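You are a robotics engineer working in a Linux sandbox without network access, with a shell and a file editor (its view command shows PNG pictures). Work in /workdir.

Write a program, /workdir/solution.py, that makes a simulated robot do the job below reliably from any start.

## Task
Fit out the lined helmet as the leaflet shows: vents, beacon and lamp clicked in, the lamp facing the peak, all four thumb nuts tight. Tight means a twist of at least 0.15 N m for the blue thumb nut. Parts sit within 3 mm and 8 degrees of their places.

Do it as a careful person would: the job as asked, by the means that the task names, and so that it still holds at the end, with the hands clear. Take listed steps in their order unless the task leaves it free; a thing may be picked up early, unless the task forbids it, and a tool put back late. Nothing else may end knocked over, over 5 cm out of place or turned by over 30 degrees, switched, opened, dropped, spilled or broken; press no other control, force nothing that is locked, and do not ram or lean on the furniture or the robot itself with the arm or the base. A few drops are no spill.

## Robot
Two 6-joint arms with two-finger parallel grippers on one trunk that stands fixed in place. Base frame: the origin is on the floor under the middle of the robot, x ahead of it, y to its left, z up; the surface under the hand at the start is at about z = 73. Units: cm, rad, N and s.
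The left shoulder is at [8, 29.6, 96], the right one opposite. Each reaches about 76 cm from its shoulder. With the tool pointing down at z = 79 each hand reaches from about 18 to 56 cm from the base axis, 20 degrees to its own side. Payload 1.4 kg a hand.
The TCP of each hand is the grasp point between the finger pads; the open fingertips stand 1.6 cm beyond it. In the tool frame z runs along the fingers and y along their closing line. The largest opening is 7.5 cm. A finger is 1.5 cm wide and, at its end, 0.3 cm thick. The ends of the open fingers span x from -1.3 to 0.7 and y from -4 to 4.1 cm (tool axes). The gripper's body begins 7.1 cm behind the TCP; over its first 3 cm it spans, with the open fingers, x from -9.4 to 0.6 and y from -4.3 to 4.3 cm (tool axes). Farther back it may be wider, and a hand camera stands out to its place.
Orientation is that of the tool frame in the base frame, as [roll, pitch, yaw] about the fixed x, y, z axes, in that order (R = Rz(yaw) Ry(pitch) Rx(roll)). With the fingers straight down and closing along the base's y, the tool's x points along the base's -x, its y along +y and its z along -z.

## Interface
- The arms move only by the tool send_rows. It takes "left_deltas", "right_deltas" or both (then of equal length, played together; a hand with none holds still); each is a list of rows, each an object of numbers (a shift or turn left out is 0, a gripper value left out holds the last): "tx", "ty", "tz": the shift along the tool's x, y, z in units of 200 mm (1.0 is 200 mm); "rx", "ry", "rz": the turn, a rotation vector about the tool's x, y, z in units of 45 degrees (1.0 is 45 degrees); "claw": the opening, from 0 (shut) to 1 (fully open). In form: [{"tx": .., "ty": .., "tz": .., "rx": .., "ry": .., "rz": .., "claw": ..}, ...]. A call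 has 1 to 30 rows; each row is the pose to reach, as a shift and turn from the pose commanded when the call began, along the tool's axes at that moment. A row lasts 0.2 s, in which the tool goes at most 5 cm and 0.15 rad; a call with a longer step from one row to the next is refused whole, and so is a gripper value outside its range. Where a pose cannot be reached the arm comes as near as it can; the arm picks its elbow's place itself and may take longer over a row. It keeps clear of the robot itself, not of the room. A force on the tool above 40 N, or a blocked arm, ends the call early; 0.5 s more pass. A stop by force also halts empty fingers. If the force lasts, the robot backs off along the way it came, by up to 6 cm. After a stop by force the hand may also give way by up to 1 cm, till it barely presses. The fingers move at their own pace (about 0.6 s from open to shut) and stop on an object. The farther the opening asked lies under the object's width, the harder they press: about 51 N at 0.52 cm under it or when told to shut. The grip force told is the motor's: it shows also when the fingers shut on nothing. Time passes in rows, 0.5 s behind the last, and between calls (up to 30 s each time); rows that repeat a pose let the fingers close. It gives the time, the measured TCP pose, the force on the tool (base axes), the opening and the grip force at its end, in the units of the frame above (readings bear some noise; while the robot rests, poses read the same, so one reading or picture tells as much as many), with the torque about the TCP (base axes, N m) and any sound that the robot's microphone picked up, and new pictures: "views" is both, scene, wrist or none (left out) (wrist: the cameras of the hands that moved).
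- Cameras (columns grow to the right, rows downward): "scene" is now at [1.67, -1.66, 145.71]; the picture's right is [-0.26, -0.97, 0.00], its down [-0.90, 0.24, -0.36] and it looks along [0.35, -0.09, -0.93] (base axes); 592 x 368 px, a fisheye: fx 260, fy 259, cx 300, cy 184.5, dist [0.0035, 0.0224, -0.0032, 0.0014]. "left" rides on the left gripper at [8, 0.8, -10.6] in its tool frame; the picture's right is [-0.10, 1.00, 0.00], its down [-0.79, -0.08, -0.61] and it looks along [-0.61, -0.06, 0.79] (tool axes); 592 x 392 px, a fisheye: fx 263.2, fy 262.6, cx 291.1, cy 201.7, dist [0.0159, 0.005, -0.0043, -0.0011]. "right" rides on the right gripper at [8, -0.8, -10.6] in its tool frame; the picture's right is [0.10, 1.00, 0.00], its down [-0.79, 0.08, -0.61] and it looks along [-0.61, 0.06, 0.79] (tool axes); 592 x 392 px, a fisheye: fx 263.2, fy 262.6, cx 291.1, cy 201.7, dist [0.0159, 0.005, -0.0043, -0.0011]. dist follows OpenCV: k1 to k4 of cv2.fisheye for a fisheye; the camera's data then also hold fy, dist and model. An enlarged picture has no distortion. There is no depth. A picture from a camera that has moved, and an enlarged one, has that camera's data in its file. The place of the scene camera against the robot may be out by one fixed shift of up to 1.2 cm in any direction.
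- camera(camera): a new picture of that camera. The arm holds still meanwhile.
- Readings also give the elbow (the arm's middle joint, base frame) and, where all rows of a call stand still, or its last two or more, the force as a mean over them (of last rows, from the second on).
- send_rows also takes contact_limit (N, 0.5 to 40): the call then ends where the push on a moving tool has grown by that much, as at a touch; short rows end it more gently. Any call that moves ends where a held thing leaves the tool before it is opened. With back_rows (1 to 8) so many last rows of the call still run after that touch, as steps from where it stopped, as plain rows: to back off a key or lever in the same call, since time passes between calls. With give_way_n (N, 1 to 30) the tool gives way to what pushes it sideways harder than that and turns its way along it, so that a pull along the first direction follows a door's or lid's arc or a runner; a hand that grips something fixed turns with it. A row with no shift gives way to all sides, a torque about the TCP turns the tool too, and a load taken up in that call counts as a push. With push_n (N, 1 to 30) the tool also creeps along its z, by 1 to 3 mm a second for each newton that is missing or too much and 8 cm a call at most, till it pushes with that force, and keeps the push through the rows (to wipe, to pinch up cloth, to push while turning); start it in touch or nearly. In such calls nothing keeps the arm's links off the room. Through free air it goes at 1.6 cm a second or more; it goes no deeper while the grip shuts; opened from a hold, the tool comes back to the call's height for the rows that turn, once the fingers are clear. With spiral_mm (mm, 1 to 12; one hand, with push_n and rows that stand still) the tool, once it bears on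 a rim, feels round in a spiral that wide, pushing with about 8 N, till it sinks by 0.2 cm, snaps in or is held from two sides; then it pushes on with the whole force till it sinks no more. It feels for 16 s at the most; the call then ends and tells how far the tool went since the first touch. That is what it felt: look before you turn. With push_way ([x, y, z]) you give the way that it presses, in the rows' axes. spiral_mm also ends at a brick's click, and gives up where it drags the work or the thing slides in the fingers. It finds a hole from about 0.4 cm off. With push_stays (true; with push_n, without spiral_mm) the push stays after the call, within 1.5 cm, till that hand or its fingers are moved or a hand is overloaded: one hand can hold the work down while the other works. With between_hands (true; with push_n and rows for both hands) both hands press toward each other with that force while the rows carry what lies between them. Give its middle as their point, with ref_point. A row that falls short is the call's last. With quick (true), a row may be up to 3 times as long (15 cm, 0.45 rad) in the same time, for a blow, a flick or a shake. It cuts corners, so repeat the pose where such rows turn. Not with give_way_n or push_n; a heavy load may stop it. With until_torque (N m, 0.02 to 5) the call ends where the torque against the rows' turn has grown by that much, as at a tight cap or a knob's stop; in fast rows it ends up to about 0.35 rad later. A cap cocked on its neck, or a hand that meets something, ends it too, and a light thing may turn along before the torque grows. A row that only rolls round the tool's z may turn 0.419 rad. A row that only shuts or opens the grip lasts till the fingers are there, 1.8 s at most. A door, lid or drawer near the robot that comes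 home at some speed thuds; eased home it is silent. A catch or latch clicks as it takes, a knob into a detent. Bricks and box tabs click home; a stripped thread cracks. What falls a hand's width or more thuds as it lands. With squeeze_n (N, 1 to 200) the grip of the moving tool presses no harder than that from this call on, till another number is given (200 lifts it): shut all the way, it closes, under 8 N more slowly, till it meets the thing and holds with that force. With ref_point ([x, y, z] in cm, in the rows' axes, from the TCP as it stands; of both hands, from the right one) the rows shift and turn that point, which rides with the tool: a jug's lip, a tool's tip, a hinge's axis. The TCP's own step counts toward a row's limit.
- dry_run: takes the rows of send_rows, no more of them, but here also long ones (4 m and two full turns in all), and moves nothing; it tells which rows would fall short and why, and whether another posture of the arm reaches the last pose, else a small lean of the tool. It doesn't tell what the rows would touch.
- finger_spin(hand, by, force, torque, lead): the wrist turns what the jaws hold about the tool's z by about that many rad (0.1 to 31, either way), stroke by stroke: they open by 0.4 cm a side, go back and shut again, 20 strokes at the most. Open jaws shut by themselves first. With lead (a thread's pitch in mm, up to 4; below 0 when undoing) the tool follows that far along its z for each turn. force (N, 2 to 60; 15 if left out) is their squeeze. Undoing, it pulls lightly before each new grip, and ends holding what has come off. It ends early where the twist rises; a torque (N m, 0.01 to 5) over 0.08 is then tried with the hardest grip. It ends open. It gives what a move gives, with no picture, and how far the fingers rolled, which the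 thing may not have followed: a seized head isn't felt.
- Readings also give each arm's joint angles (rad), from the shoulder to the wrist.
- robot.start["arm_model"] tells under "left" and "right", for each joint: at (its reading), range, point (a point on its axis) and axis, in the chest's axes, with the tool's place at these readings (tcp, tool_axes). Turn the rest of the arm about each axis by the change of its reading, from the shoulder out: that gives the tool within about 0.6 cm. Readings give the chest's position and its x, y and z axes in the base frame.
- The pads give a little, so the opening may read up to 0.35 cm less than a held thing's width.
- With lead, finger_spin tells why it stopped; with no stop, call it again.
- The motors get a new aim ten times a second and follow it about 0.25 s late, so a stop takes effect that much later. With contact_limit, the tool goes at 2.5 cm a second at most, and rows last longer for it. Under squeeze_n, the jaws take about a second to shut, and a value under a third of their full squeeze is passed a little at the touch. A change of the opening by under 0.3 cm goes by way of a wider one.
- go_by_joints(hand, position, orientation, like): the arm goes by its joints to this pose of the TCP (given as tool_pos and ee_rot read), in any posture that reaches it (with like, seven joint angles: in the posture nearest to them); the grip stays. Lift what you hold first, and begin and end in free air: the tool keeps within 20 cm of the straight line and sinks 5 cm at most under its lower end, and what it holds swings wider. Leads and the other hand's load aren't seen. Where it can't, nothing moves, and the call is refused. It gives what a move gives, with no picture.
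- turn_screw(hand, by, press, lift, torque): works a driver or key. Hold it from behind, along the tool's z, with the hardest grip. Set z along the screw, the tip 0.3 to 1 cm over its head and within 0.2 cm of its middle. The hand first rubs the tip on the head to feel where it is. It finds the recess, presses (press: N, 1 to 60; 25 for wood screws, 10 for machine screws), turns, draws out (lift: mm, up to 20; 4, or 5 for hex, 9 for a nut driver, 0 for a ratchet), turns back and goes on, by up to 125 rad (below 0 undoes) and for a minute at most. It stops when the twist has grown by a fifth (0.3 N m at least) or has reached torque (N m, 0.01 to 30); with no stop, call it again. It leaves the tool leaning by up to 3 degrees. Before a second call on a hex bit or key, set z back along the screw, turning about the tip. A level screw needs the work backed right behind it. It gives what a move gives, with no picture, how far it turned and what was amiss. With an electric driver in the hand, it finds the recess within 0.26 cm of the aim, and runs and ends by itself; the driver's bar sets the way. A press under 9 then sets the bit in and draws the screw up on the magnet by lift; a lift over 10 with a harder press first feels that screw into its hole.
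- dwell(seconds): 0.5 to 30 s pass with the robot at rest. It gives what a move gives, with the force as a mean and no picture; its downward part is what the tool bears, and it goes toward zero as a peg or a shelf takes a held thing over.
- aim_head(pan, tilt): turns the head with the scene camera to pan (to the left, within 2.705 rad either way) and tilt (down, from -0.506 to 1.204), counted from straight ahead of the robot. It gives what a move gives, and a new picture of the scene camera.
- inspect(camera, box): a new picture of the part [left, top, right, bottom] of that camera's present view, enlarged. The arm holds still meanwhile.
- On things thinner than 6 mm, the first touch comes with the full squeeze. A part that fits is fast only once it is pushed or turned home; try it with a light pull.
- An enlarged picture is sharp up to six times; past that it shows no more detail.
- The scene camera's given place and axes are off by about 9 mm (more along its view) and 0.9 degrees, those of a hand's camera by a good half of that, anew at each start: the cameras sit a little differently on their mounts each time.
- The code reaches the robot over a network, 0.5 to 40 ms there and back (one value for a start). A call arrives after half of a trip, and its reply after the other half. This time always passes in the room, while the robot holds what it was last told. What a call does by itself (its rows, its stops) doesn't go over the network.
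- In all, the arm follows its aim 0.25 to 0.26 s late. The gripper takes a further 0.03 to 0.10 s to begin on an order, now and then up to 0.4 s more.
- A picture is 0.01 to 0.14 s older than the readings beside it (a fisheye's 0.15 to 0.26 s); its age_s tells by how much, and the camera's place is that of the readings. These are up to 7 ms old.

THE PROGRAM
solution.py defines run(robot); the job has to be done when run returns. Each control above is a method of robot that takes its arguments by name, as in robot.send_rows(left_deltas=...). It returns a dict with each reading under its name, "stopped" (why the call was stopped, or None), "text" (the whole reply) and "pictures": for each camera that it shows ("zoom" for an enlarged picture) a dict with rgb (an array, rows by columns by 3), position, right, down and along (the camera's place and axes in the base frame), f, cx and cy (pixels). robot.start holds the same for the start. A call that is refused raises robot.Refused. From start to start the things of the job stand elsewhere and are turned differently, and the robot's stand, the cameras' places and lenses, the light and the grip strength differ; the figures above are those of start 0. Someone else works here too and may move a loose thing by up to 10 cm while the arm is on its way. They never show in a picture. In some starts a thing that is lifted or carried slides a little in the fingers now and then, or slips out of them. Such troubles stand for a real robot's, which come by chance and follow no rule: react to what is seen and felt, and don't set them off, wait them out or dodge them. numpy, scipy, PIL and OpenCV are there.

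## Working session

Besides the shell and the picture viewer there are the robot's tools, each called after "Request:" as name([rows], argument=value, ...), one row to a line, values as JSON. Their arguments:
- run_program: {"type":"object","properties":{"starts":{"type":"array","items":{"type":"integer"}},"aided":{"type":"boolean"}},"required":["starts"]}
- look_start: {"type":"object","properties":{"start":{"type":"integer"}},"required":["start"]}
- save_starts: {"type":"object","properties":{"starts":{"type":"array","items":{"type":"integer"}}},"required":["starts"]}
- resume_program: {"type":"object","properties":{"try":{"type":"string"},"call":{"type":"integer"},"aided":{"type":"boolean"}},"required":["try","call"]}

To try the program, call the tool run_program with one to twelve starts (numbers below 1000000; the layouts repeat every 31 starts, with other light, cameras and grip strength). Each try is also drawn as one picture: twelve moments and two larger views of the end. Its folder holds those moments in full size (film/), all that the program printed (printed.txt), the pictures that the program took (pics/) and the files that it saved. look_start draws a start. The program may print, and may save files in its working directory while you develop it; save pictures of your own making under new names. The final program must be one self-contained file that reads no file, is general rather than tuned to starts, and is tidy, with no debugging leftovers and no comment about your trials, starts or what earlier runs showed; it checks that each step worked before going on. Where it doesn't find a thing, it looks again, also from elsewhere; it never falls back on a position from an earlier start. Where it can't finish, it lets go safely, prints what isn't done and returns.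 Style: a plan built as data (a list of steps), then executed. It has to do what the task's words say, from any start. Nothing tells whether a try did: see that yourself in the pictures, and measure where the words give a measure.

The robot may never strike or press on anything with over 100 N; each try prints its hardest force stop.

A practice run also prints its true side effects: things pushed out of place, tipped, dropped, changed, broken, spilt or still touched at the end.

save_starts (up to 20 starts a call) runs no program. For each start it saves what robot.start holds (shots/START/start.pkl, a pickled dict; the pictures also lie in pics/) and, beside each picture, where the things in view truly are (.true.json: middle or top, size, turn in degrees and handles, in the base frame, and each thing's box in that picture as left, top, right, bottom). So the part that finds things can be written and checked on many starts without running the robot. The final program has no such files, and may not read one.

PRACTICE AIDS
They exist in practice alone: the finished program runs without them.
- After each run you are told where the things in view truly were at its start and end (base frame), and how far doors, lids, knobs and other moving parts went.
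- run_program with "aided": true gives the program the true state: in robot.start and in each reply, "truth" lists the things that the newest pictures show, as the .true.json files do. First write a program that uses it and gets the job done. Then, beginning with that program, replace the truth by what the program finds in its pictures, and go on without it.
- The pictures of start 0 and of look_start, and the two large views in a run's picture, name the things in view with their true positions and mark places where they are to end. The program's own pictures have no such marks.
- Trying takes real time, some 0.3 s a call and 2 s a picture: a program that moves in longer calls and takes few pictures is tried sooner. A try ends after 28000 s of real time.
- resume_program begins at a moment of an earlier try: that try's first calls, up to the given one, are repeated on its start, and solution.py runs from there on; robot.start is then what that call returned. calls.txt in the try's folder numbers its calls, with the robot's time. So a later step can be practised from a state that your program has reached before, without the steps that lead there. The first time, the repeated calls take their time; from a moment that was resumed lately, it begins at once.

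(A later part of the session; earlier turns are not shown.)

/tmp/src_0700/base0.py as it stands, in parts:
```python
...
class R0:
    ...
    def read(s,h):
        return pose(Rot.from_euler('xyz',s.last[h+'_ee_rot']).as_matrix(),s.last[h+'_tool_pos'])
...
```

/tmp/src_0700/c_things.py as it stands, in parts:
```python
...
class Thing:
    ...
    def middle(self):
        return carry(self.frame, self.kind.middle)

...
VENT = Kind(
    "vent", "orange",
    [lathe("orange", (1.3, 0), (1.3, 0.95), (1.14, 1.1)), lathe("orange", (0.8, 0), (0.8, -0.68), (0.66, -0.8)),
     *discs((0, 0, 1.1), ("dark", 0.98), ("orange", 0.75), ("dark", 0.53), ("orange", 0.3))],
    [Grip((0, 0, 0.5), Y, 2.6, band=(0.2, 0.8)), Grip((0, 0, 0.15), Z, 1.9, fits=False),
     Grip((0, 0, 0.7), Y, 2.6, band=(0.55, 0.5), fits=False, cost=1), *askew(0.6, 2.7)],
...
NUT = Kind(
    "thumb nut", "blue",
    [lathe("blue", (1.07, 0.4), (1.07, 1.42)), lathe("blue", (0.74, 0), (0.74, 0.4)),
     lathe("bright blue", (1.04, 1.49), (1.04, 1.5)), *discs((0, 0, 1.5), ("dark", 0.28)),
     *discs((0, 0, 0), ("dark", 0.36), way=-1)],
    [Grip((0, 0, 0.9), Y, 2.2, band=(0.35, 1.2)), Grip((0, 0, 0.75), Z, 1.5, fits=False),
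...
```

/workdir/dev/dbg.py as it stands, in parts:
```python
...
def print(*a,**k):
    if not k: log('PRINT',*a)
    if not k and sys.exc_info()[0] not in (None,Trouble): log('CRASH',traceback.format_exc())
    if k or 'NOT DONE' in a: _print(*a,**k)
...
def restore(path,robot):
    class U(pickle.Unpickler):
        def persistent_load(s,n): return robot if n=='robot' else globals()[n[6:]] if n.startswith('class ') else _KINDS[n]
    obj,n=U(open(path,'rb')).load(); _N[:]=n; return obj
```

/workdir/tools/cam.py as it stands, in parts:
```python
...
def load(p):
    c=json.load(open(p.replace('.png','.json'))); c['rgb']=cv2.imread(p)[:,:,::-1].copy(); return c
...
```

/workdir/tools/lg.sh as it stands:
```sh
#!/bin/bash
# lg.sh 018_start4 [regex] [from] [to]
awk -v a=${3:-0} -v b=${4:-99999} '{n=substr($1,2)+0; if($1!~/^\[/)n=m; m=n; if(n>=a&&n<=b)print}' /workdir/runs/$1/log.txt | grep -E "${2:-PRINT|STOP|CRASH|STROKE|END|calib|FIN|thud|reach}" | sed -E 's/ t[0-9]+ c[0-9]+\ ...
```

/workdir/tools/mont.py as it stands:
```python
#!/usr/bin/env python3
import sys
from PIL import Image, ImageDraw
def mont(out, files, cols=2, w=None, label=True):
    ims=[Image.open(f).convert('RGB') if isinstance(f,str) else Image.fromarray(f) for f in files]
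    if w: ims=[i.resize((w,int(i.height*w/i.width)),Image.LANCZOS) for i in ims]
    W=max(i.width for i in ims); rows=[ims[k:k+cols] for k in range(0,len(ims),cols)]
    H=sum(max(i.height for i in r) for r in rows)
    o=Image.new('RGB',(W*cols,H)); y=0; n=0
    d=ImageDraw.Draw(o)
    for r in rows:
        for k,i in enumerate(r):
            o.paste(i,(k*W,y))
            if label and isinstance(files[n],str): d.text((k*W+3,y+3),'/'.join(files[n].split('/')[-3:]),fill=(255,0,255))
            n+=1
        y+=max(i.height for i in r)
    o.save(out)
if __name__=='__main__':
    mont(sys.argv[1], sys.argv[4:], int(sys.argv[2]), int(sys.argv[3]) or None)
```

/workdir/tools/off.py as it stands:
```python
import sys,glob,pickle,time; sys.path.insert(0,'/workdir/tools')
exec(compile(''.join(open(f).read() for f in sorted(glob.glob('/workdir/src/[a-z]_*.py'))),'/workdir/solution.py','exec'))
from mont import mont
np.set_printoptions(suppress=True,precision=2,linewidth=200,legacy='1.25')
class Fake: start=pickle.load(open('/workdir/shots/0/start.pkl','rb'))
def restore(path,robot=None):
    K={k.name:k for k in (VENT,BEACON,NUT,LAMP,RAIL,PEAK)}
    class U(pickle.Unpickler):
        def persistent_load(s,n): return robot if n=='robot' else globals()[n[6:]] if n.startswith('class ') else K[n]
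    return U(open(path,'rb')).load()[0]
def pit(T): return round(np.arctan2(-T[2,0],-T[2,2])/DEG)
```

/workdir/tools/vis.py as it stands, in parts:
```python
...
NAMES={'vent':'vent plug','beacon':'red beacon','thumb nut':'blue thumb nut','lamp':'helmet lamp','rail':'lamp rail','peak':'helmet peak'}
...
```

Request:
run_program(starts=[62,63,64,65,67,68,69,70,71,73,74,76])

```text
start 62: the program ran to its end; ended at 1700 s after 1127 calls; force stops 0; side effects: none; picture: runs/021_start62/film.png
truly, at the start (base frame, cm): lamp rail middle [43.0, -31.8, 74.4], turned -87.0 degrees; helmet peak middle [47.5, -18.2, 75.7], turned -90.0 degrees; vent plug middle [26.5, 42.0, 75.1], turned -21.0 degrees; vent plug middle [40.8, 49.9, 73.9], turned 13.0 degrees; vent plug middle [44.6, 28.3, 75.1], turned 101.0 degrees; vent plug middle [52.8, 48.2, 73.9], turned -101.0 degrees; red beacon middle [57.3, 17.6, 74.7], turned 63.0 degrees; blue thumb nut middle [24.5, -33.0, 73.7], turned -163.0 degrees; blue thumb nut middle [47.3, -10.7, 74.9], turned -177.0 degrees; blue thumb nut middle [23.2, 6.5, 73.7], turned -170.0 degrees; blue thumb nut middle [51.0, -7.0, 74.9], turned -106.0 degrees; helmet lamp middle [21.3, 25.1, 74.9], turned -119.0 degrees; lined helmet middle [42.5, 10.0, 81.9], turned -90.0 degrees; helmet kit board middle [40.0, 8.0, 74.4], turned -90.0 degrees; helmet leaflet middle [71.0, -13.4, 86.3], turned -87.0 degrees
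truly, at the end (base frame, cm): lamp rail middle [42.3, 10.3, 88.2], turned 89.0 degrees; helmet peak middle [42.1, -2.4, 87.5], turned -91.0 degrees; vent plug middle [47.6, 13.4, 87.3], turned -177.0 degrees; vent plug middle [37.2, 13.6, 87.4], turned -115.0 degrees; vent plug middle [47.5, 7.4, 87.4], turned 50.0 degrees; vent plug middle [37.0, 7.6, 87.4], turned -130.0 degrees; red beacon middle [42.5, 19.7, 88.1], turned 101.0 degrees; blue thumb nut middle [45.9, 1.2, 87.9], turned 101.0 degrees; blue thumb nut middle [42.4, 14.5, 89.4], turned 75.0 degrees; blue thumb nut middle [38.3, 1.4, 87.9], turned 64.0 degrees; blue thumb nut middle [42.2, 6.1, 89.4], turned -153.0 degrees; helmet lamp middle [42.3, 10.2, 89.8], turned -91.0 degrees; lined helmet middle [42.3, 10.3, 81.9], turned -91.0 degrees; helmet kit board middle [40.0, 8.0, 74.4], turned -90.0 degrees

start 63: the program ran to its end; ended at 2342 s after 1535 calls; force stops 3, the hardest at 40 N; side effects: none; picture: runs/021_start63/film.png
truly, at the start (base frame, cm): lamp rail middle [43.5, -53.1, 73.4], turned -10.0 degrees; helmet peak middle [59.5, -33.8, 75.7], turned -169.0 degrees; vent plug middle [35.2, 19.9, 75.1], turned 125.0 degrees; vent plug middle [69.0, 7.3, 73.9], turned 12.0 degrees; vent plug middle [48.6, 32.9, 73.9], turned 46.0 degrees; red beacon middle [49.0, 27.1, 75.8], turned 8.0 degrees; blue thumb nut middle [32.4, -43.6, 73.7], turned -141.0 degrees; blue thumb nut middle [38.5, -9.0, 74.9], turned 109.0 degrees; blue thumb nut middle [32.3, -9.0, 73.7], turned -23.0 degrees; blue thumb nut middle [33.6, -33.4, 73.7], turned -161.0 degrees; helmet lamp middle [49.6, 12.6, 76.1], turned 164.0 degrees; lined helmet middle [52.5, -5.0,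 81.9], turned -90.0 degrees; helmet kit board middle [50.0, -7.0, 74.4], turned -90.0 degrees
truly, at the end (base frame, cm): lamp rail middle [52.4, -5.2, 88.2], turned 91.0 degrees; helmet peak middle [52.5, -17.8, 87.5], turned -89.0 degrees; vent plug middle [57.6, -7.9, 87.4], turned 103.0 degrees; vent plug middle [47.2, -2.0, 87.4], turned -66.0 degrees; vent plug middle [69.4, 2.6, 73.9], turned -139.0 degrees; vent plug middle [57.6, -1.9, 87.4], turned 90.0 degrees; red beacon middle [48.9, 27.1, 75.8], turned 10.0 degrees; blue thumb nut middle [35.2, -51.3, 73.7], turned -140.0 degrees; blue thumb nut middle [56.3, -14.1, 87.9], turned 73.0 degrees; blue thumb nut middle [52.4, -0.9, 89.4], turned -74.0 degrees; blue thumb nut middle [52.4, -9.3, 89.4], turned 141.0 degrees; helmet lamp middle [52.4, -5.3, 89.9], turned -88.0 degrees
NOT DONE click in the near front vent
NOT DONE click in the beacon
NOT DONE screw the peak's near thumb nut tight

start 64: the program ran to its end; ended at 2076 s after 1201 calls; force stops 0; side effects: none; picture: runs/021_start64/film.png
truly, at the start (base frame, cm): lamp rail middle [37.6, -44.9, 74.6], turned -116.0 degrees; helmet peak middle [49.8, -38.1, 75.7], turned -179.0 degrees; vent plug middle [54.7, 32.7, 73.9], turned 73.0 degrees; vent plug middle [64.4, 16.9, 73.9], turned -62.0 degrees; vent plug middle [63.8, 28.8, 73.9], turned 148.0 degrees; red beacon middle [34.4, 20.6, 75.6], turned 91.0 degrees; blue thumb nut middle [26.4, -36.7, 73.7], turned 54.0 degrees; blue thumb nut middle [63.0, -12.7, 73.7], turned 126.0 degrees; blue thumb nut middle [31.6, -24.6, 74.9], turned -90.0 degrees; blue thumb nut middle [31.4, -15.7, 74.9], turned 13.0 degrees; helmet lamp middle [31.6,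 7.1, 76.1], turned 8.0 degrees; lined helmet middle [47.5, -5.0, 81.9], turned -90.0 degrees; helmet kit board middle [45.0, -7.0, 74.4], turned -90.0 degrees
truly, at the end (base frame, cm): lamp rail middle [47.4, -5.4, 88.2], turned 89.0 degrees; helmet peak middle [47.3, -18.1, 87.5], turned -90.0 degrees; vent plug middle [52.6, -2.2, 87.4], turned -40.0 degrees; vent plug middle [42.2, -2.2, 87.4], turned 56.0 degrees; vent plug middle [52.6, -8.2, 87.4], turned -139.0 degrees; vent plug middle [42.2, -8.2, 87.4], turned -136.0 degrees; red beacon middle [47.5, 4.0, 88.2], turned 132.0 degrees; blue thumb nut middle [47.4, -1.2, 89.4], turned -12.0 degrees; blue thumb nut middle [43.5, -14.4, 87.9], turned -3.0 degrees; blue thumb nut middle [47.3, -9.6, 89.4], turned 154.0 degrees; blue thumb nut middle [51.1, -14.4, 87.9], turned -118.0 degrees; helmet lamp middle [47.4, -5.6, 89.8], turned -91.0 degrees; lined helmet middle [47.4, -5.4, 81.9], turned -90.0 degrees

start 65: the program ran to its end; ended at 2349 s after 1273 calls; force stops 0; side effects: none; picture: runs/021_start65/film.png
truly, at the start (base frame, cm): lamp rail middle [33.4, -15.1, 74.6], turned 95.0 degrees; helmet peak middle [52.5, -28.2, 75.7], turned -90.0 degrees; vent plug middle [62.2, 31.0, 73.9], turned -70.0 degrees; vent plug middle [34.1, 26.7, 75.1], turned -142.0 degrees; vent plug middle [26.6, 3.7, 73.9], turned 11.0 degrees; vent plug middle [37.2, 20.8, 75.3], turned -50.0 degrees; red beacon middle [35.7, 37.5, 74.7], turned 142.0 degrees; blue thumb nut middle [28.1, -2.4, 73.7], turned 131.0 degrees; blue thumb nut middle [26.6, -33.2, 73.7], turned -111.0 degrees; blue thumb nut middle [43.7, -41.2, 74.1], turned -18.0 degrees; helmet lamp middle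 [29.9, 21.5, 76.1], turned -171.0 degrees; lined helmet middle [47.5, 0.0, 81.9], turned -90.0 degrees; helmet kit board middle [45.0, -2.0, 74.4], turned -90.0 degrees
truly, at the end (base frame, cm): lamp rail middle [47.7, -0.3, 88.2], turned 89.0 degrees; helmet peak middle [47.7, -13.0, 87.5], turned -90.0 degrees; vent plug middle [53.0, 2.8, 87.4], turned -78.0 degrees; vent plug middle [52.9, -3.2, 87.4], turned 155.0 degrees; vent plug middle [35.4, -35.2, 75.5], turned 180.0 degrees; vent plug middle [42.5, -3.1, 87.4], turned 138.0 degrees; red beacon middle [48.0, 9.1, 88.3], turned 58.0 degrees; blue thumb nut middle [47.7, -4.5, 89.4], turned -25.0 degrees; blue thumb nut middle [47.8, 3.9, 89.4], turned 147.0 degrees; blue thumb nut middle [51.5, -9.3, 87.9], turned 134.0 degrees; helmet lamp middle [47.7, -0.5, 89.8], turned -91.0 degrees
NOT DONE click in the near rear vent
NOT DONE screw the peak's near thumb nut tight

start 67: the program ran to its end; ended at 1618 s after 1085 calls; force stops 0; side effects: none; picture: runs/021_start67/film.png
truly, at the start (base frame, cm): lamp rail middle [38.8, -38.0, 73.4], turned -12.0 degrees; helmet peak middle [52.5, -18.2, 75.7], turned -90.0 degrees; vent plug middle [44.2, 37.5, 75.1], turned 101.0 degrees; vent plug middle [30.3, 30.1, 75.1], turned 113.0 degrees; vent plug middle [43.9, 27.3, 75.1], turned 106.0 degrees; vent plug middle [26.6, 15.0, 73.9], turned 167.0 degrees; red beacon middle [33.3, 22.3, 75.9], turned 47.0 degrees; blue thumb nut middle [32.5, -25.7, 74.9], turned -97.0 degrees; blue thumb nut middle [46.1, -7.7, 74.9], turned 81.0 degrees; blue thumb nut middle [27.9, -21.4, 73.7], turned 81.0 degrees; blue thumb nut middle [52.8, -8.2, 74.9], turned -52.0 degrees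; helmet lamp middle [60.0, 45.2, 76.1], turned 23.0 degrees; lined helmet middle [47.5, 10.0, 81.9], turned -90.0 degrees; helmet kit board middle [45.0, 8.0, 74.4], turned -90.0 degrees
truly, at the end (base frame, cm): lamp rail middle [47.4, 9.6, 88.2], turned 89.0 degrees; helmet peak middle [47.3, -3.1, 87.5], turned -91.0 degrees; vent plug middle [42.3, 12.8, 87.4], turned 2.0 degrees; vent plug middle [52.6, 6.6, 87.4], turned 57.0 degrees; vent plug middle [52.7, 12.6, 87.4], turned 81.0 degrees; vent plug middle [42.2, 6.8, 87.4], turned -167.0 degrees; red beacon middle [47.6, 18.9, 88.1], turned 75.0 degrees; blue thumb nut middle [51.1, 0.5, 87.9], turned -87.0 degrees; blue thumb nut middle [47.6, 13.7, 89.4], turned -40.0 degrees; blue thumb nut middle [43.5, 0.6, 87.9], turned -163.0 degrees; blue thumb nut middle [47.4, 5.3, 89.4], turned -81.0 degrees; helmet lamp middle [47.4, 9.4, 89.8], turned -91.0 degrees; lined helmet middle [47.5, 9.5, 81.9], turned -91.0 degrees

start 68: the program ran to its end; ended at 1572 s after 1033 calls; force stops 0; side effects: none; picture: runs/021_start68/film.png
truly, at the start (base frame, cm): lamp rail middle [44.4, -31.2, 74.6], turned -121.0 degrees; helmet peak middle [30.4, -50.3, 74.5], turned 52.0 degrees; vent plug middle [39.2, 26.4, 75.3], turned 69.0 degrees; vent plug middle [53.0, 30.9, 75.1], turned 133.0 degrees; vent plug middle [31.5, 25.6, 75.3], turned -129.0 degrees; vent plug middle [25.2, -5.6, 75.1], turned -59.0 degrees; red beacon middle [58.5, 17.4, 74.7], turned -113.0 degrees; blue thumb nut middle [41.7, -40.2, 74.9], turned -7.0 degrees; blue thumb nut middle [30.1, -27.0, 74.9], turned 113.0 degrees; blue thumb nut middle [36.9, -28.1, 74.9], turned -86.0 degrees; blue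 thumb nut middle [24.0, -22.2, 74.0], turned -128.0 degrees; helmet lamp middle [29.9, 33.6, 74.9], turned -57.0 degrees; lined helmet middle [42.5, -5.0, 81.9], turned -90.0 degrees; helmet kit board middle [40.0, -7.0, 74.4], turned -90.0 degrees
truly, at the end (base frame, cm): lamp rail middle [42.6, -5.6, 88.2], turned -93.0 degrees; helmet peak middle [41.9, -18.2, 87.5], turned -93.0 degrees; vent plug middle [37.6, -2.1, 87.4], turned -42.0 degrees; vent plug middle [37.3, -8.1, 87.4], turned -53.0 degrees; vent plug middle [48.0, -2.6, 87.4], turned -64.0 degrees; vent plug middle [47.7, -8.6, 87.4], turned -112.0 degrees; red beacon middle [43.1, 3.8, 88.1], turned 58.0 degrees; blue thumb nut middle [45.9, -14.8, 87.9], turned -115.0 degrees; blue thumb nut middle [42.8, -1.4, 89.4], turned 150.0 degrees; blue thumb nut middle [42.4, -9.8, 89.4], turned -95.0 degrees; blue thumb nut middle [38.3, -14.4, 87.9], turned -47.0 degrees; helmet lamp middle [42.5, -5.7, 89.8], turned -93.0 degrees; lined helmet middle [42.6, -5.6, 81.9], turned -93.0 degrees

start 69: the program ran to its end; ended at 1923 s after 1293 calls; force stops 0; side effects: none; picture: runs/021_start69/film.png
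truly, at the start (base frame, cm): lamp rail middle [52.0, -40.8, 73.4], turned 140.0 degrees; helmet peak middle [52.0, -19.8, 75.7], turned 162.0 degrees; vent plug middle [63.3, 35.9, 73.9], turned 116.0 degrees; vent plug middle [30.4, 17.2, 75.1], turned 3.0 degrees; vent plug middle [39.0, 42.0, 74.3], turned 7.0 degrees; red beacon middle [53.5, 46.2, 74.4], turned -151.0 degrees; blue thumb nut middle [31.6, -30.2, 74.9], turned 37.0 degrees; blue thumb nut middle [39.6, -12.4, 74.9], turned -154.0 degrees; blue thumb nut middle [29.0, -35.5, 73.7], turned -174.0 degrees; blue thumb nut middle [40.3, -22.4, 74.9], turned 35.0 degrees; helmet lamp middle [34.7, 32.1, 76.1], turned 10.0 degrees; lined helmet middle [47.5, 5.0, 81.9], turned -90.0 degrees; helmet kit board middle [45.0, 3.0, 74.4], turned -90.0 degrees
truly, at the end (base frame, cm): lamp rail middle [47.4, 4.8, 88.2], turned -93.0 degrees; helmet peak middle [46.9, -7.8, 87.5], turned -92.0 degrees; vent plug middle [52.7, 7.8, 87.3], turned 56.0 degrees; vent plug middle [42.3, 8.2, 87.4], turned 62.0 degrees; vent plug middle [52.5, 1.8, 87.5], turned -97.0 degrees; vent plug middle [42.1, 2.3, 87.4], turned -170.0 degrees; red beacon middle [47.7, 14.2, 88.1], turned 145.0 degrees; blue thumb nut middle [50.8, -4.3, 87.9], turned -65.0 degrees; blue thumb nut middle [47.5, 9.0, 89.4], turned -164.0 degrees; blue thumb nut middle [47.2, 0.6, 89.4], turned 94.0 degrees; blue thumb nut middle [43.2, -4.0, 87.9], turned -104.0 degrees; helmet lamp middle [47.4, 4.7, 89.8], turned -92.0 degrees; lined helmet middle [47.4, 4.8, 81.9], turned -92.0 degrees

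start 70: the program ran to its end; ended at 1669 s after 1084 calls; force stops 0; side effects: none; picture: runs/021_start70/film.png
truly, at the start (base frame, cm): lamp rail middle [45.7, -44.3, 74.6], turned 31.0 degrees; helmet peak middle [47.5, -33.2, 75.7], turned -90.0 degrees; vent plug middle [30.6, 24.0, 75.1], turned -66.0 degrees; vent plug middle [26.9, 5.1, 75.1], turned 71.0 degrees; vent plug middle [44.9, 30.0, 75.1], turned 39.0 degrees; vent plug middle [58.4, 26.6, 73.9], turned 107.0 degrees; red beacon middle [31.4, 13.9, 75.9], turned -85.0 degrees; blue thumb nut middle [27.5, -11.9, 74.9], turned -179.0 degrees; blue thumb nut middle [24.9, -47.1, 74.1], turned 176.0 degrees; blue thumb nut middle [30.9, -51.1, 73.7], turned -45.0 degrees; blue thumb nut middle [28.9, -46.5, 74.1], turned -3.0 degrees; helmet lamp middle [44.1, 11.8, 76.1], turned -171.0 degrees; lined helmet middle [42.5, -5.0, 81.9], turned -90.0 degrees; helmet kit board middle [40.0, -7.0, 74.4], turned -90.0 degrees; helmet leaflet middle [69.8, -30.3, 86.3], turned -86.0 degrees
truly, at the end (base frame, cm): lamp rail middle [42.3, -5.1, 88.2], turned 88.0 degrees; helmet peak middle [41.9, -17.8, 87.5], turned -92.0 degrees; vent plug middle [37.0, -7.7, 87.3], turned -159.0 degrees; vent plug middle [37.2, -1.7, 87.4], turned 66.0 degrees; vent plug middle [47.4, -8.1, 87.5], turned -112.0 degrees; vent plug middle [47.6, -2.1, 87.4], turned 111.0 degrees; red beacon middle [42.7, 4.3, 88.1], turned -49.0 degrees; blue thumb nut middle [42.5, -0.9, 89.4], turned 100.0 degrees; blue thumb nut middle [45.8, -14.3, 87.9], turned -82.0 degrees; blue thumb nut middle [42.1, -9.3, 89.4], turned -124.0 degrees; blue thumb nut middle [38.2, -14.0, 87.9], turned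 17.0 degrees; helmet lamp middle [42.3, -5.2, 89.8], turned -92.0 degrees; lined helmet middle [42.3, -5.1, 81.9], turned -92.0 degrees

start 71: the program ran to its end; ended at 2106 s after 1365 calls; force stops 0; side effects: none; picture: runs/021_start71/film.png
truly, at the start (base frame, cm): lamp rail middle [54.4, -35.4, 74.6], turned 32.0 degrees; helmet peak middle [55.0, -21.0, 75.7], turned -46.0 degrees; vent plug middle [45.4, 25.7, 75.3], turned -5.0 degrees; vent plug middle [35.6, 29.5, 75.1], turned -120.0 degrees; vent plug middle [66.9, 26.6, 74.1], turned -139.0 degrees; vent plug middle [44.3, 40.7, 75.1], turned 23.0 degrees; red beacon middle [73.2, 38.5, 74.4], turned -93.0 degrees; blue thumb nut middle [38.0, -7.0, 74.9], turned -74.0 degrees; blue thumb nut middle [33.0, -33.3, 73.7], turned 84.0 degrees; blue thumb nut middle [46.0, -32.6, 74.9], turned 155.0 degrees; blue thumb nut middle [36.4, -37.4, 73.7], turned -164.0 degrees; helmet lamp middle [32.5, 16.6, 74.9], turned -15.0 degrees; lined helmet middle [52.5, 5.0, 81.9], turned -90.0 degrees; helmet kit board middle [50.0, 3.0, 74.4], turned -90.0 degrees
truly, at the end (base frame, cm): lamp rail middle [52.2, 4.7, 88.2], turned 91.0 degrees; helmet peak middle [52.3, -7.9, 87.5], turned -90.0 degrees; vent plug middle [47.0, 1.9, 87.4], turned 110.0 degrees; vent plug middle [57.4, 2.0, 87.5], turned 137.0 degrees; vent plug middle [47.0, 7.9, 87.4], turned 125.0 degrees; vent plug middle [57.4, 8.0, 87.4], turned -78.0 degrees; red beacon middle [80.9, 40.5, 74.4], turned 122.0 degrees; blue thumb nut middle [52.2, 9.0, 89.4], turned -98.0 degrees; blue thumb nut middle [48.5, -4.3, 87.9], turned 26.0 degrees; blue thumb nut middle [52.3, 0.6, 89.4], turned 177.0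 degrees; blue thumb nut middle [56.1, -4.2, 87.9], turned -137.0 degrees; helmet lamp middle [52.2, 4.6, 89.8], turned -89.0 degrees
NOT DONE click in the beacon

start 73: the program ran to its end; ended at 1945 s after 1288 calls; force stops 0; side effects: none; picture: runs/021_start73/film.png
truly, at the start (base frame, cm): lamp rail middle [44.0, -40.9, 74.5], turned -60.0 degrees; helmet peak middle [56.7, -35.9, 75.7], turned -13.0 degrees; vent plug middle [45.2, 39.6, 73.9], turned 107.0 degrees; vent plug middle [69.6, 33.4, 74.3], turned 81.0 degrees; vent plug middle [49.0, 23.5, 75.1], turned 150.0 degrees; red beacon middle [51.3, 38.9, 74.7], turned 89.0 degrees; blue thumb nut middle [43.8, -17.6, 74.9], turned 176.0 degrees; blue thumb nut middle [64.7, -21.9, 74.9], turned -15.0 degrees; blue thumb nut middle [36.5, -18.0, 74.9], turned 86.0 degrees; blue thumb nut middle [38.8, -11.9, 74.9], turned 134.0 degrees; helmet lamp middle [39.9, 23.6, 76.1], turned 75.0 degrees; lined helmet middle [52.5, 0.0, 81.9], turned -90.0 degrees; helmet kit board middle [50.0, -2.0, 74.4], turned -90.0 degrees
truly, at the end (base frame, cm): lamp rail middle [52.4, -0.2, 88.2], turned 88.0 degrees; helmet peak middle [51.9, -12.9, 87.5], turned -92.0 degrees; vent plug middle [57.7, 2.8, 87.5], turned 136.0 degrees; vent plug middle [47.3, 3.2, 87.4], turned -162.0 degrees; vent plug middle [47.1, -2.7, 87.4], turned -107.0 degrees; vent plug middle [57.5, -3.2, 87.3], turned 117.0 degrees; red beacon middle [52.7, 9.2, 88.2], turned 1.0 degrees; blue thumb nut middle [52.2, -4.4, 89.4], turned -156.0 degrees; blue thumb nut middle [55.8, -9.3, 87.9], turned -26.0 degrees; blue thumb nut middle [52.6, 4.0, 89.4], turned 76.0 degrees; blue thumb nut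 middle [48.2, -9.0, 87.9], turned 10.0 degrees; helmet lamp middle [52.4, -0.4, 89.8], turned -93.0 degrees

start 74: the program ran to its end; ended at 1903 s after 1319 calls; force stops 0; side effects: none; picture: runs/021_start74/film.png
truly, at the start (base frame, cm): lamp rail middle [32.0, -39.0, 74.6], turned -90.0 degrees; helmet peak middle [42.9, -37.1, 75.7], turned -167.0 degrees; vent plug middle [52.1, 20.7, 73.9], turned 177.0 degrees; vent plug middle [51.4, -15.9, 73.9], turned 4.0 degrees; vent plug middle [21.1, 10.0, 75.1], turned 95.0 degrees; vent plug middle [52.0, 0.6, 73.9], turned -28.0 degrees; red beacon middle [65.8, 14.2, 74.7], turned -33.0 degrees; blue thumb nut middle [17.7, -41.7, 73.7], turned 100.0 degrees; blue thumb nut middle [36.0, -49.1, 74.9], turned -87.0 degrees; blue thumb nut middle [19.4, -53.2, 73.7], turned 156.0 degrees; blue thumb nut middle [21.1, -26.8, 74.9], turned 13.0 degrees; helmet lamp middle [20.4, 15.1, 76.1], turned -69.0 degrees; lined helmet middle [37.5, -10.0, 81.9], turned -90.0 degrees; helmet kit board middle [35.0, -12.0, 74.4], turned -90.0 degrees; helmet leaflet middle [65.9, -35.6, 86.3], turned -87.0 degrees
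truly, at the end (base frame, cm): lamp rail middle [37.3, -9.7, 88.2], turned 87.0 degrees; helmet peak middle [36.6, -22.4, 87.5], turned -94.0 degrees; vent plug middle [42.7, -6.9, 87.3], turned 130.0 degrees; vent plug middle [32.3, -6.3, 87.3], turned 15.0 degrees; vent plug middle [42.4, -12.9, 87.5], turned 48.0 degrees; vent plug middle [32.0, -12.3, 87.4], turned -92.0 degrees; red beacon middle [38.0, -0.5, 88.2], turned -95.0 degrees; blue thumb nut middle [37.1, -14.0, 89.4], turned -164.0 degrees; blue thumb nut middle [37.6, -5.6, 89.4], turned 4.0 degrees; blue thumb nut middle [40.6, -19.0, 87.9], turned -66.0 degrees; helmet lamp middle [37.3, -9.9, 89.8], turned -94.0 degrees; lined helmet middle [37.3, -9.8, 81.9], turned -94.0 degrees; helmet kit board middle [35.0, -12.0, 74.4], turned -90.0 degrees
NOT DONE screw the peak's near thumb nut tight

start 76: the program ran to its end; ended at 2663 s after 1935 calls; force stops 0; side effects: none; picture: runs/021_start76/film.png
truly, at the start (base frame, cm): lamp rail middle [38.7, -44.1, 74.3], turned 112.0 degrees; helmet peak middle [62.5, -38.2, 75.7], turned -90.0 degrees; vent plug middle [69.4, 20.4, 75.1], turned 171.0 degrees; vent plug middle [55.0, 13.3, 75.5], turned -91.0 degrees; vent plug middle [50.4, 8.4, 75.1], turned 27.0 degrees; red beacon middle [53.8, 24.6, 75.9], turned -132.0 degrees; blue thumb nut middle [46.5, -39.1, 74.9], turned -8.0 degrees; blue thumb nut middle [48.5, -47.6, 74.9], turned 108.0 degrees; blue thumb nut middle [42.2, -23.5, 74.9], turned 110.0 degrees; blue thumb nut middle [60.9, -46.5, 74.9], turned -152.0 degrees; helmet lamp middle [36.5, -7.1, 74.7], turned -87.0 degrees
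truly, at the end (base frame, cm): lamp rail middle [57.3, -10.6, 88.2], turned 91.0 degrees; helmet peak middle [57.7, -23.3, 87.5], turned -88.0 degrees; vent plug middle [52.3, -13.5, 87.4], turned 119.0 degrees; vent plug middle [52.1, -7.5, 87.5], turned -127.0 degrees; vent plug middle [62.6, -13.3, 87.4], turned 12.0 degrees; red beacon middle [57.1, -1.2, 88.1], turned -55.0 degrees; blue thumb nut middle [53.8, -19.7, 87.9], turned -144.0 degrees; blue thumb nut middle [57.5, -14.8, 89.4], turned 129.0 degrees; blue thumb nut middle [61.4, -19.5, 87.9], turned 79.0 degrees; blue thumb nut middle [57.3, -6.4, 89.4], turned -129.0 degrees; helmet lamp middle [57.3, -10.7, 89.8], turned -88.0 degrees
NOT DONE click in the far rear vent
```

```bash
cd /workdir; for s in 62 64 67 68 69 70 73 63 65 71 74 76; do echo "== $s"; W=150 tools/lg.sh 021_start$s 'PRINT|STOP|CRASH|thud|reach|SEARCH' | sed -E 's/PRINT (click in|screw|lay) the //' | head -16; done
```

```text
== 62
[248] beacon: the beacon has moved
[360] rail's rear nut tight: out of the left arm's reach
[888] SEARCH nut
[899] SEARCH nut
== 64
[273] near front vent: the vent slipped out of the fingers
[339] near rear vent: out of the left arm's reach
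[349] SEARCH vent
== 67
[987] lamp, facing the peak: out of the left arm's reach
== 68
== 69
[232] SEARCH vent
[446] beacon: the beacon does not go into its seat
== 70
[229] SEARCH vent
== 73
[625] rail's front nut tight: out of the right arm's reach
[661] rail's front nut tight: the helmet is not made out from the hand
[716] rail's front nut tight: the helmet is not made out from the hand
== 63
[253] TEXT ['heard: thud']
[254] near front vent: the vent slipped out of the fingers
[273] near front vent: the vent has moved
[275] STOP stopped in row 9 (left hand): the force on the tool passed its limit at 40 N (the readings are from after the stop); the commanded pose is 
[275] near front vent: the left arm was stopped: stopped in row 9 (left hand): the force on the tool passed its limit at 40 N (the 
[291] near front vent: the vent has moved
[291] PRINT NOT DONE click in the near front vent
[437] beacon: no hand can take the beacon
[520] beacon: no hand can take the beacon
[584] beacon: out of the left arm's reach
[675] beacon: no hand can take the beacon
[675] PRINT NOT DONE click in the beacon
[765] rail's rear nut tight: the helmet is not made out from the hand
[767] STOP stopped in row 2 (left hand): the force on the tool passed its limit at 40 N (the readings are from after the stop); the commanded pose is 
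[767] rail's rear nut tight: the left arm was stopped: stopped in row 2 (left hand): the force on the tool passed its limit at 40 N (t
[1457] peak's near nut tight: no hand reaches the nut
== 65
[298] near rear vent: no hand can take the vent
[393] near rear vent: no hand can take the vent
[493] near rear vent: no hand can take the vent
[586] near rear vent: no hand can take the vent
[586] PRINT NOT DONE click in the near rear vent
[1190] SEARCH nut
[1205] peak's near nut tight: no hand reaches the nut
[1215] peak's near nut tight: no hand reaches the nut
[1223] peak's near nut tight: no hand reaches the nut
[1231] peak's near nut tight: no hand reaches the nut
[1231] PRINT NOT DONE screw the peak's near nut tight
== 71
[359] beacon: no hand can take the beacon
[504] TEXT ['heard: thud']
[507] beacon: the beacon slipped out of the fingers
[519] beacon: no hand reaches the beacon
[527] beacon: no hand reaches the beacon
[527] PRINT NOT DONE click in the beacon
== 74
[200] SEARCH vent
[238] TEXT ["left hand out of reach, approached as far as the arm can: row 25 (row 25: the arm would meet the robot's body; short by .5 cm and .017 ra
[238] near rear vent: the left arm was stopped: out of reach
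[370] beacon: the beacon did not click in
[449] beacon: the helmet is not made out from the hand
[717] rail's front nut tight: the helmet is not made out from the hand
[916] peak on its studs: the helmet is not made out from the hand
[967] peak on its studs: the helmet is not made out from the hand
[1016] peak on its studs: the helmet is not made out from the hand
[1243] peak's near nut tight: no hand reaches the nut
[1254] peak's near nut tight: no hand reaches the nut
[1262] peak's near nut tight: no hand reaches the nut
[1270] peak's near nut tight: no hand reaches the nut
[1270] PRINT NOT DONE screw the peak's near nut tight
== 76
[156] STOP stopped in row 6 (left hand): the arm was blocked (hand on something outside); the commanded pose is now the measured one
[156] far rear vent: the left arm was stopped: stopped in row 6 (left hand): the arm was blocked (hand on something outside); the c
[207] STOP stopped in row 7 (left hand): the arm was blocked; the commanded pose is now the measured one
[207] far rear vent: the left arm was stopped: stopped in row 7 (left hand): the arm was blocked; the commanded pose is now the mea
[237] far rear vent: out of the left arm's reach
[300] STOP stopped in row 7 (left hand): the arm was blocked; the commanded pose is now the measured one
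[300] far rear vent: the left arm was stopped: stopped in row 7 (left hand): the arm was blocked; the commanded pose is now the mea
[300] PRINT NOT DONE click in the far rear vent
[883] rail's front nut tight: out of the right arm's reach
[1086] rail's front nut tight: the nut does not go into its seat
[1119] rail's front nut tight: out of the right arm's reach
```

```bash
cd /workdir && W=130 tools/lg.sh 021_start63 'PLAN|locate|vantage|SHOVE' 360 385 | head -12; echo; W=130 tools/lg.sh 021_start65 'PLAN|locate|vantage|SHOVE' 180 240 | head -16; echo;  W=130 tools/lg.sh 021_start71 'PLAN|locate|vantage|SHOVE' 280 310 | head -10
```

```text
[365] PLAN beacon [-3.56 32.03 2.81] tilt 42 yaw 172 left w2.8 cost .5 pitch 7->-35 seat beacon [-0. 9.4 15.14] tilt 0 yaw -105
[368] locate beacon [-3.22 32.54 2.62] tilt 42 yaw -126 sup .55 n106 o197
[368] PLAN beacon [-3.5 32.57 3.08] tilt 42 yaw 177 left w2.8 cost 3.3 pitch 32->-5 seat beacon [0. 9.4 15.14] tilt 0 yaw 15
[371] locate beacon [-2.97 32.08 2.62] tilt 42 yaw 173 sup .80 n94 o198
[371] PLAN beacon [-3.39 31.83 2.99] tilt 42 yaw 171 left w2.8 cost .5 pitch 2->-40 seat beacon [0. 9.4 15.14] tilt 0 yaw -105
[374] locate beacon [-3.39 32.6 2.69] tilt 42 yaw -121 sup .54 n106 o199
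[374] PLAN beacon [-3.5 32.6 2.9] tilt 42 yaw 178 left w2.9 cost 7.6 pitch 33->-0 REST beacon [-10. 15. 2.91] tilt 0 yaw -180
[377] locate beacon [-2.87 32.06 2.57] tilt 42 yaw 173 sup .80 n91 o200
[377] PLAN beacon [-3.39 31.85 2.97] tilt 42 yaw 171 left w2.8 cost .5 pitch 7->-35 seat beacon [-0. 9.4 15.14] tilt 0 yaw -105
[380] locate beacon [-3.27 32.57 2.56] tilt 42 yaw -124 sup .54 n106 o201
[380] PLAN beacon [-3.51 32.58 2.96] tilt 42 yaw 178 left w2.9 cost 7.6 pitch 24->30 REST beacon [-10. 40. 1.61] tilt 42 yaw 82
[383] locate beacon [-3.05 32.06 2.69] tilt 42 yaw 142 sup .80 n97 o202

[197] PLAN vent [-20.9 3.68 .96] tilt 180 yaw 165 right w2.6 cost 5.3 pitch 50->-40 REST vent [-12.5 -35. 2.5] tilt 90 yaw -0
[201] locate vent [-21.42 3.75 .85] tilt 179 yaw 177 sup .91 n74 o72
[218] PLAN vent [-12.5 -35. 2.5] tilt 90 yaw -0 right w2.6 cost 1.2 pitch 35->-55 seat vent [-5.2 3.2 14.4] tilt 0 yaw -120
[221] locate vent [-12.72 -34.94 2.45] tilt 89 yaw -90 sup .94 n65 o76
[221] PLAN vent [-12.72 -34.87 2.49] tilt 90 yaw -0 right w2.6 cost 3.7 pitch -40->50 seat vent [-5.2 3.2 14.4] tilt 0 yaw -150
[224] locate vent [-12.68 -35.26 2.71] tilt 91 yaw -91 sup .95 n76 o77
[224] PLAN vent [-12.68 -35.22 2.5] tilt 90 yaw -1 right w2.6 cost 1.2 pitch 35->-55 seat vent [-5.2 3.2 14.4] tilt 0 yaw 150
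[227] locate vent [-12.7 -34.95 2.5] tilt 89 yaw -95 sup .94 n68 o78
[227] PLAN vent [-12.7 -34.96 2.5] tilt 90 yaw -180 right w2.6 cost 3.5 pitch -40->50 seat vent [-5.2 3.2 14.4] tilt 0 yaw 0
[230] locate vent [-12.74 -35.2 2.67] tilt 91 yaw -86 sup .95 n76 o79
[230] PLAN vent [-12.73 -35.17 2.5] tilt 90 yaw -1 right w2.6 cost 1.2 pitch 35->-55 seat vent [-5.2 3.2 14.4] tilt 0 yaw -60
[233] locate vent [-12.68 -34.94 2.5] tilt 89 yaw -93 sup .95 n68 o80
[233] PLAN vent [-12.68 -34.94 2.5] tilt 90 yaw -0 right w2.6 cost 3.5 pitch -40->50 seat vent [-5.2 3.2 14.4] tilt 0 yaw -180
[236] locate vent [-12.76 -35.16 2.66] tilt 90 yaw -82 sup .96 n75 o81
[236] PLAN vent [-12.75 -35.13 2.5] tilt 90 yaw -0 right w2.6 cost 1.6 pitch 35->-55 seat vent [-5.2 3.2 14.4] tilt 0 yaw 150
[239] locate vent [-12.71 -34.93 2.56] tilt 89 yaw -81 sup .94 n68 o82

[281] locate beacon [21.34 32.82 1.51] tilt 90 yaw -14 sup .82 n98 o97
[281] PLAN none beacon [21.54 32.76 1.43] tilt 90 yaw 100
[281] SHOVE beacon [21.54 32.76 1.43] tilt 90 yaw 100 left [0. 1.7 0.] 0 cost .0
[284] locate beacon [21.27 32.48 1.45] tilt 91 yaw -57 sup .90 n109 o98
[284] PLAN none beacon [21.3 32.45 1.4] tilt 90 yaw 98
[284] SHOVE beacon [21.3 32.45 1.4] tilt 90 yaw 98 left [-2.2 0. 0.] 0 cost .0
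[287] locate beacon [21.23 32.62 1.62] tilt 91 yaw 58 sup .81 n109 o99
[293] PLAN beacon [19.71 32.32 1.43] tilt 90 yaw 99 left w3 cost 10.7 pitch 45->-10 REST beacon [-10. 15. 2.81] tilt 42 yaw 52
[296] locate beacon [21.44 33.18 1.53] tilt 91 yaw -65 sup .80 n99 o100
[296] PLAN none beacon [21.69 33.12 1.43] tilt 90 yaw 113
```

```bash
cd /workdir && ls runs/021_start63 | grep -v -E '^(o[0-9]+|ck|tw)' | head; ls shots | tr '\n' ' '; cat tools/lay.py | cut -c1-250; cat > /tmp/c.py <<'EOF'
exec(open('/workdir/tools/vis.py').read())
import json,re
for s in (62,63,64,65,67,68,69,70,71,73,74):
    T={}
    for f in glob.glob(f'/workdir/shots/{s%31}/pics/*.true.json'):
        d=json.load(open(f)); d=d if isinstance(d,list) else d.get('things',d)
        for t in d: T[t['name'],tuple(t['centre'])]=t
    H=[c for n,c in T if n=='lined helmet'] or [(52.5,0,0)]; H=np.array([*H[0][:2],73])
    ck=sorted(glob.glob(f'/workdir/runs/021_start{s}/ck*.pkl'),key=lambda f:int(re.findall(r'ck(\d+)',f)[0]))
    b=restore(ck[0])[0]; o=[]
    for t in b.loose:
        if t.kind in (NUT,VENT) and t.frame[2,2]>.99:
            e=min((t.middle-(np.array(c)-H) for n,c in T if n==NAMES[t.kind.name]),key=norm)
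            if norm(e)<2: o.append(f'{t.middle[0]:.0f},{t.middle[1]:.0f}:{10*e[0]:+.0f}{10*e[1]:+.0f}')
    print(s,*o)
EOF
python3 /tmp/c.py
```

```text
calls.txt
film
film.png
log.txt
pics
printed.txt
solution.py
0 1 10 11 12 13 14 15 2 3 4 5 6 7 8 9 import json,glob
S={'vent plug':'V','red beacon':'B','blue thumb nut':'N','helmet lamp':'L','lamp rail':'R','helmet peak':'P','lined helmet':'H'}
for s in range(16):
    T={}
    for f in glob.glob(f'shots/{s}/pics/*.true.json'):
        for t in json.load(open(f))['things']: T[(t['name'],tuple(t['centre']))]=t
    o=[]
    for k in 'HVBLNRP':
        for t in T.values():
            if S.get(t['name'])==k: o.append(f"{k}{t['centre'][0]:.0f},{t['centre'][1]:.0f}"+(f"t{t['tilt']}" if t['tilt']>2 else '')+(f"y{t['yaw']:.0f}" if k in 'LP' else ''))
    print(s,' '.join(o))
62 -16,32:+0-0 2,18:-0-0 10,38:-0-0 -2,40:+0-0 5,-21:-0-0 8,-17:-0-0 -18,-43:+0+0
63 -17,25:+0+0 -4,38:+0-0 17,12:+0-0 -19,-28:-0-0 -20,-39:-0-0 -14,-4:-0-0 -20,-4:-0-0
64 17,22:+0+0 7,38:-0-0 17,4:-0-0 -21,-32:+0+0 -16,-20:-0-0 -16,-11:+0-0
65 -13,27:-0-0 -21,-33:+0-0
67 -17,20:-0-0 -3,27:-0-0 -21,5:-0-0 -4,17:-0-0 -1,-18:-0-0 -15,-36:-0-0 5,-18:-0-0 -20,-31:-0-0
68 -17,-1:-0+0 10,36:-0-0 -6,-23:-0-0 -1,-35:-0-0 -12,-22:-0+0
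69 -17,12:+0-0 16,31:+0-0 -8,-17:+0+0 -18,-40:+0+0 -7,-27:+0+0 -16,-35:+0+0
70 -12,29:+0+0 -16,10:-0-0 2,35:+0+0 16,32:+0+0 -12,-46:-0+0 -15,-7:+0+0
71 -17,24:+0-0 -8,36:+0-0 -16,-42:+0+0 -19,-38:+0+0 -14,-12:+0+0 -6,-38:+0+0
73 -3,23:+0-0 -7,40:+0+0 -9,-18:-0-0 -16,-18:+0+0 -14,-12:+0+0
74 14,11:-0-0 -16,20:-0-0 15,31:+0+0 -18,-43:-0+0 -2,-39:-0+0 -16,-17:-0-0
```

```bash
cd /workdir && sed -i 's/{10\*e\[0\]:+.0f}{10\*e\[1\]:+.0f}/{e[0]:+.2f}{e[1]:+.2f}/; s/for s in (62.*/for s in (62,63,67,70,74):/' /tmp/c.py && python3 /tmp/c.py; head -c 420 shots/0/pics/000_scene.true.json | tr -d ' \n'
```

```text
62 -16,32:+0.01-0.00 2,18:-0.02-0.02 10,38:-0.01-0.02 -2,40:+0.01-0.02 5,-21:-0.03-0.02 8,-17:-0.01-0.00 -18,-43:+0.01+0.01
63 -17,25:+0.00+0.01 -4,38:+0.00-0.01 17,12:+0.01-0.00 -19,-28:-0.01-0.02 -20,-39:-0.01-0.01 -14,-4:-0.01-0.01 -20,-4:-0.00-0.02
67 -17,20:-0.03-0.02 -3,27:-0.04-0.03 -21,5:-0.02-0.01 -4,17:-0.04-0.02 -1,-18:-0.01-0.02 -15,-36:-0.02-0.02 5,-18:-0.00-0.00 -20,-31:-0.01-0.02
70 -12,29:+0.01+0.00 -16,10:-0.01-0.02 2,35:+0.02+0.01 16,32:+0.02+0.02 -12,-46:-0.02+0.01 -15,-7:+0.01+0.00
74 14,11:-0.02-0.01 -16,20:-0.00-0.00 15,31:+0.00+0.00 -18,-43:-0.01+0.03 -2,-39:-0.02+0.02 -16,-17:-0.02-0.00
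{"time_s":0.0,"things":[{"name":"lamprail","centre":[43.0,-31.8,74.4],"size":[11.2,3.2,0.9],"yaw":-87.0,"tilt":9,"foot_top_z":[73.0,75.7],"box":[342,121,374,135]},{"name":"helmetpeak","centre":[47.5,-18.2,75.7],"size":[9.6,14.4,3.0],"yaw":-90.0,"tilt":0,"foot_top_z":[74.2,77.2],"box":[298,110,331,145]},{"name":"ventplug","centre":[26.5,42.0,75.1],"size":[2.6,2
```

```bash
cd /workdir && W=130 tools/lg.sh 021_start63 'PLAN|locate|vantage|SHOVE|PRINT|still' 1445 1475 | head -12; echo; W=130 tools/lg.sh 021_start65 'PLAN|locate|vantage|SHOVE' 1190 1210 | head -4; echo;  W=130 tools/lg.sh 021_start74 'PLAN|locate|vantage|SHOVE' 1225 1250 | head -10; echo; W=130 tools/lg.sh 021_start63 'PLAN|locate|vantage|SHOVE|PRINT|refit|grip|inch' 200 276 | head -48
```

```text
[1448] PLAN none nut [-13.55 -87.01 1.51] tilt 90 yaw -160
[1448] SHOVE nut [-13.55 -87.01 1.51] tilt 90 yaw -160 right [0. 3. 0.] .9 cost .6
[1452] locate nut [6.41 -93.99 1.72] tilt 111 yaw 78 sup .00 n70 o794
[1454] locate nut [-17.69 -103.12 .79] tilt 4 yaw 6 sup .48 n117 o795
[1455] locate nut [10.9 -96.03 2.53] tilt 180 yaw -167 sup .58 n78 o796
[1456] locate nut [-16.84 -104.28 .69] tilt 4 yaw 3 sup .34 n109 o797
[1457] locate nut [12.5 -100.23 2.61] tilt 1 yaw 10 sup .57 n75 o798
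[1457] PLAN none nut [16.06 -97.55 2.59] tilt 180 yaw -167
[1457] PRINT screw the peak's near nut tight: no hand reaches the nut
[1465] still vent [5.1 -2.9 14.4] .5 .94 
[1465] still vent [5.06 3.1 14.4] .5 .94 
[1465] still vent [-5.34 3.03 14.4] .5 .99 

[1196] locate nut [38.77 -92.72 1.18] tilt 152 yaw -24 sup .32 n31 o310
[1197] locate nut [38.15 -93.19 .99] tilt 48 yaw -11 sup .39 n33 o311
[1198] locate nut [40.66 -90.86 1.31] tilt 128 yaw -98 sup .00 n40 o312
[1202] locate nut [14.63 -.77 .41] tilt 0 yaw 7 sup .86 n72 o313

[1225] locate nut [-21.58 -79.82 .28] tilt 1 yaw 12 sup .06 n96 o678
[1226] locate nut [-15.88 -74.1 .92] tilt 91 yaw -166 sup .19 n114 o679
[1227] locate nut [-19.88 -78.86 .53] tilt 0 yaw 11 sup .13 n102 o680
[1228] locate nut [-19.86 -79.21 .43] tilt 0 yaw -1 sup .13 n101 o681
[1229] locate nut [-14.1 -78.41 .99] tilt 89 yaw -167 sup .45 n98 o682
[1230] locate nut [-12.38 -86.06 1.07] tilt 89 yaw -169 sup .47 n86 o683
[1231] locate nut [-18.13 -83.9 .9] tilt 90 yaw -20 sup .38 n56 o684
[1231] PLAN none nut [-12.39 -86.05 1.07] tilt 89 yaw -169
[1231] SHOVE nut [-12.39 -86.05 1.07] tilt 89 yaw -169 right [0. 1.7 0.] .9 cost .0
[1234] locate nut [-11.13 -89.46 .51] tilt 0 yaw 6 sup .00 n110 o685

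[206] grip [2.9] {} 2.82
[207] grip [4.4] {} 4.43
[209] refit [-.04 .02 -.05 -.67 -.26 .14] sup .77 n97 o76
[209] PLAN vent [16.51 12.3 .96] tilt 0 yaw 1 left w2.6 cost 2.1 pitch 40->40 seat vent [-5.2 -2.8 14.4] tilt 0 yaw -60
[209] PLAN vent [16.9 7.6 .96] tilt 0 yaw -2 left w2.6 cost 3.0 pitch 45->45 seat vent [-5.2 -2.8 14.4] tilt 0 yaw -60
[212] locate vent [16.88 12.26 .64] tilt 1 yaw -2 sup .99 n193 o77
[214] refit [.54 -.3 -.17 .16 .62 -1.11] sup .97 n206 o78
[216] refit [.79 -.72 -.18 .19 .41 -.71] sup .91 n203 o79
[217] inch [.53 -.34 -.05] got [1.05 -.56 .77]
[218] refit [.68 -.29 -.03 -.06 .1 -.72] sup .93 n205 o80
[219] inch [-.2 .17 -.7] got [-.32 .26 -1.1]
[220] refit [-.05 .03 -.26 1.56 2.61 -.55] sup .59 n208 o81
[221] grip [0] {'squeeze': 12} 2.48
[222] grip [0] {} 2.45
[224] refit [-.25 -.01 .13 .15 .04 -.12] sup .79 n187 o82
[227] refit [-.03 -0. .04 -0. -.14 .01] sup .52 n187 o83
[227] refit [-.41 -.09 .87 -.08 8.21 .29] sup .69 n90 o84
[230] inch [.03 -.09 0.] got [-.05 -.02 .05]
[232] inch [.11 -.09 0.] got [-.08 -.08 -0.]
[234] inch [.09 -.1 0.] got [.06 -.08 -.22]
[236] inch [-.06 .1 0.] got [.05 .23 -.07]
[238] inch [.06 -.13 0.] got [-.12 -.13 -.3]
[240] inch [.05 -.04 .46] got [.14 -0. .21]
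[242] inch [.04 -.03 .42] got [-.03 .02 .08]
[244] inch [-.04 .03 -.38] got [.04 -.03 -.33]
[251] grip [3.2] {} 3.13
[253] grip [0] {} .0
[254] refit [.2 .02 .13 .08 -.99 -.08] sup .02 n84 o165
[254] refit [3.22 -.35 -1.67 -9.05 -1.15 9.27] sup .16 n172 o166
[254] PRINT click in the near front vent: the vent slipped out of the fingers
[256] grip [1.] {} .99
[266] locate vent [-19.15 -.16 1.26] tilt 90 yaw 171 sup .78 n111 o168
[266] PLAN vent [16.9 7.6 .96] tilt 0 yaw -2 left w2.6 cost 3.0 pitch 45->45 seat vent [-5.2 -2.8 14.4] tilt 0 yaw -60
[266] PLAN vent [-19.17 -.16 1.3] tilt 90 yaw 171 right w2.6 cost 3.9 pitch 20->-16 REST vent [-2.5 -25. 2.34] tilt 54 yaw 90
[269] locate vent [17.17 7.18 .65] tilt 1 yaw -9 sup .98 n186 o169
[271] refit [.52 -.38 -.3 .27 .55 -1.78] sup .96 n201 o170
[273] refit [.26 .22 .06 -1.59 -2.21 -.14] sup .10 n211 o171
[273] PRINT click in the near front vent: the vent has moved
[275] PRINT click in the near front vent: the left arm was stopped: stopped in row 9 (left hand): the force on the tool passed its
```

```bash
cd /workdir/runs/021_start63 && ls pics | head -3; ls pics | wc -l; python3 /workdir/tools/mont.py /tmp/m.png 6 260 o07{7,8,9}.jpg o08{0,1,2,4}.jpg o169.jpg o17{0,1}.jpg o16{4,5}.jpg; grep -E "^ *(27[0-6]) " calls.txt | cut -c1-150; W=400 ../../tools/lg.sh 021_start63 'STOP' | head -3
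```

```text
000_left.json
000_left.png
000_right.json
878
270 366.4 s send_rows
271 366.5 s inspect
272 368.7 s send_rows
273 368.7 s inspect
274 369.8 s dwell
275 372.6 s send_rows
276 373.6 s dwell
[275] STOP stopped in row 9 (left hand): the force on the tool passed its limit at 40 N (the readings are from after the stop); the commanded pose is now the measured one
[767] STOP stopped in row 2 (left hand): the force on the tool passed its limit at 40 N (the readings are from after the stop); the commanded pose is now the measured one
[1522] STOP stopped in row 2 (left hand): the force on the tool passed its limit at 40 N (the readings are from after the stop); the commanded pose is now the measured one
```

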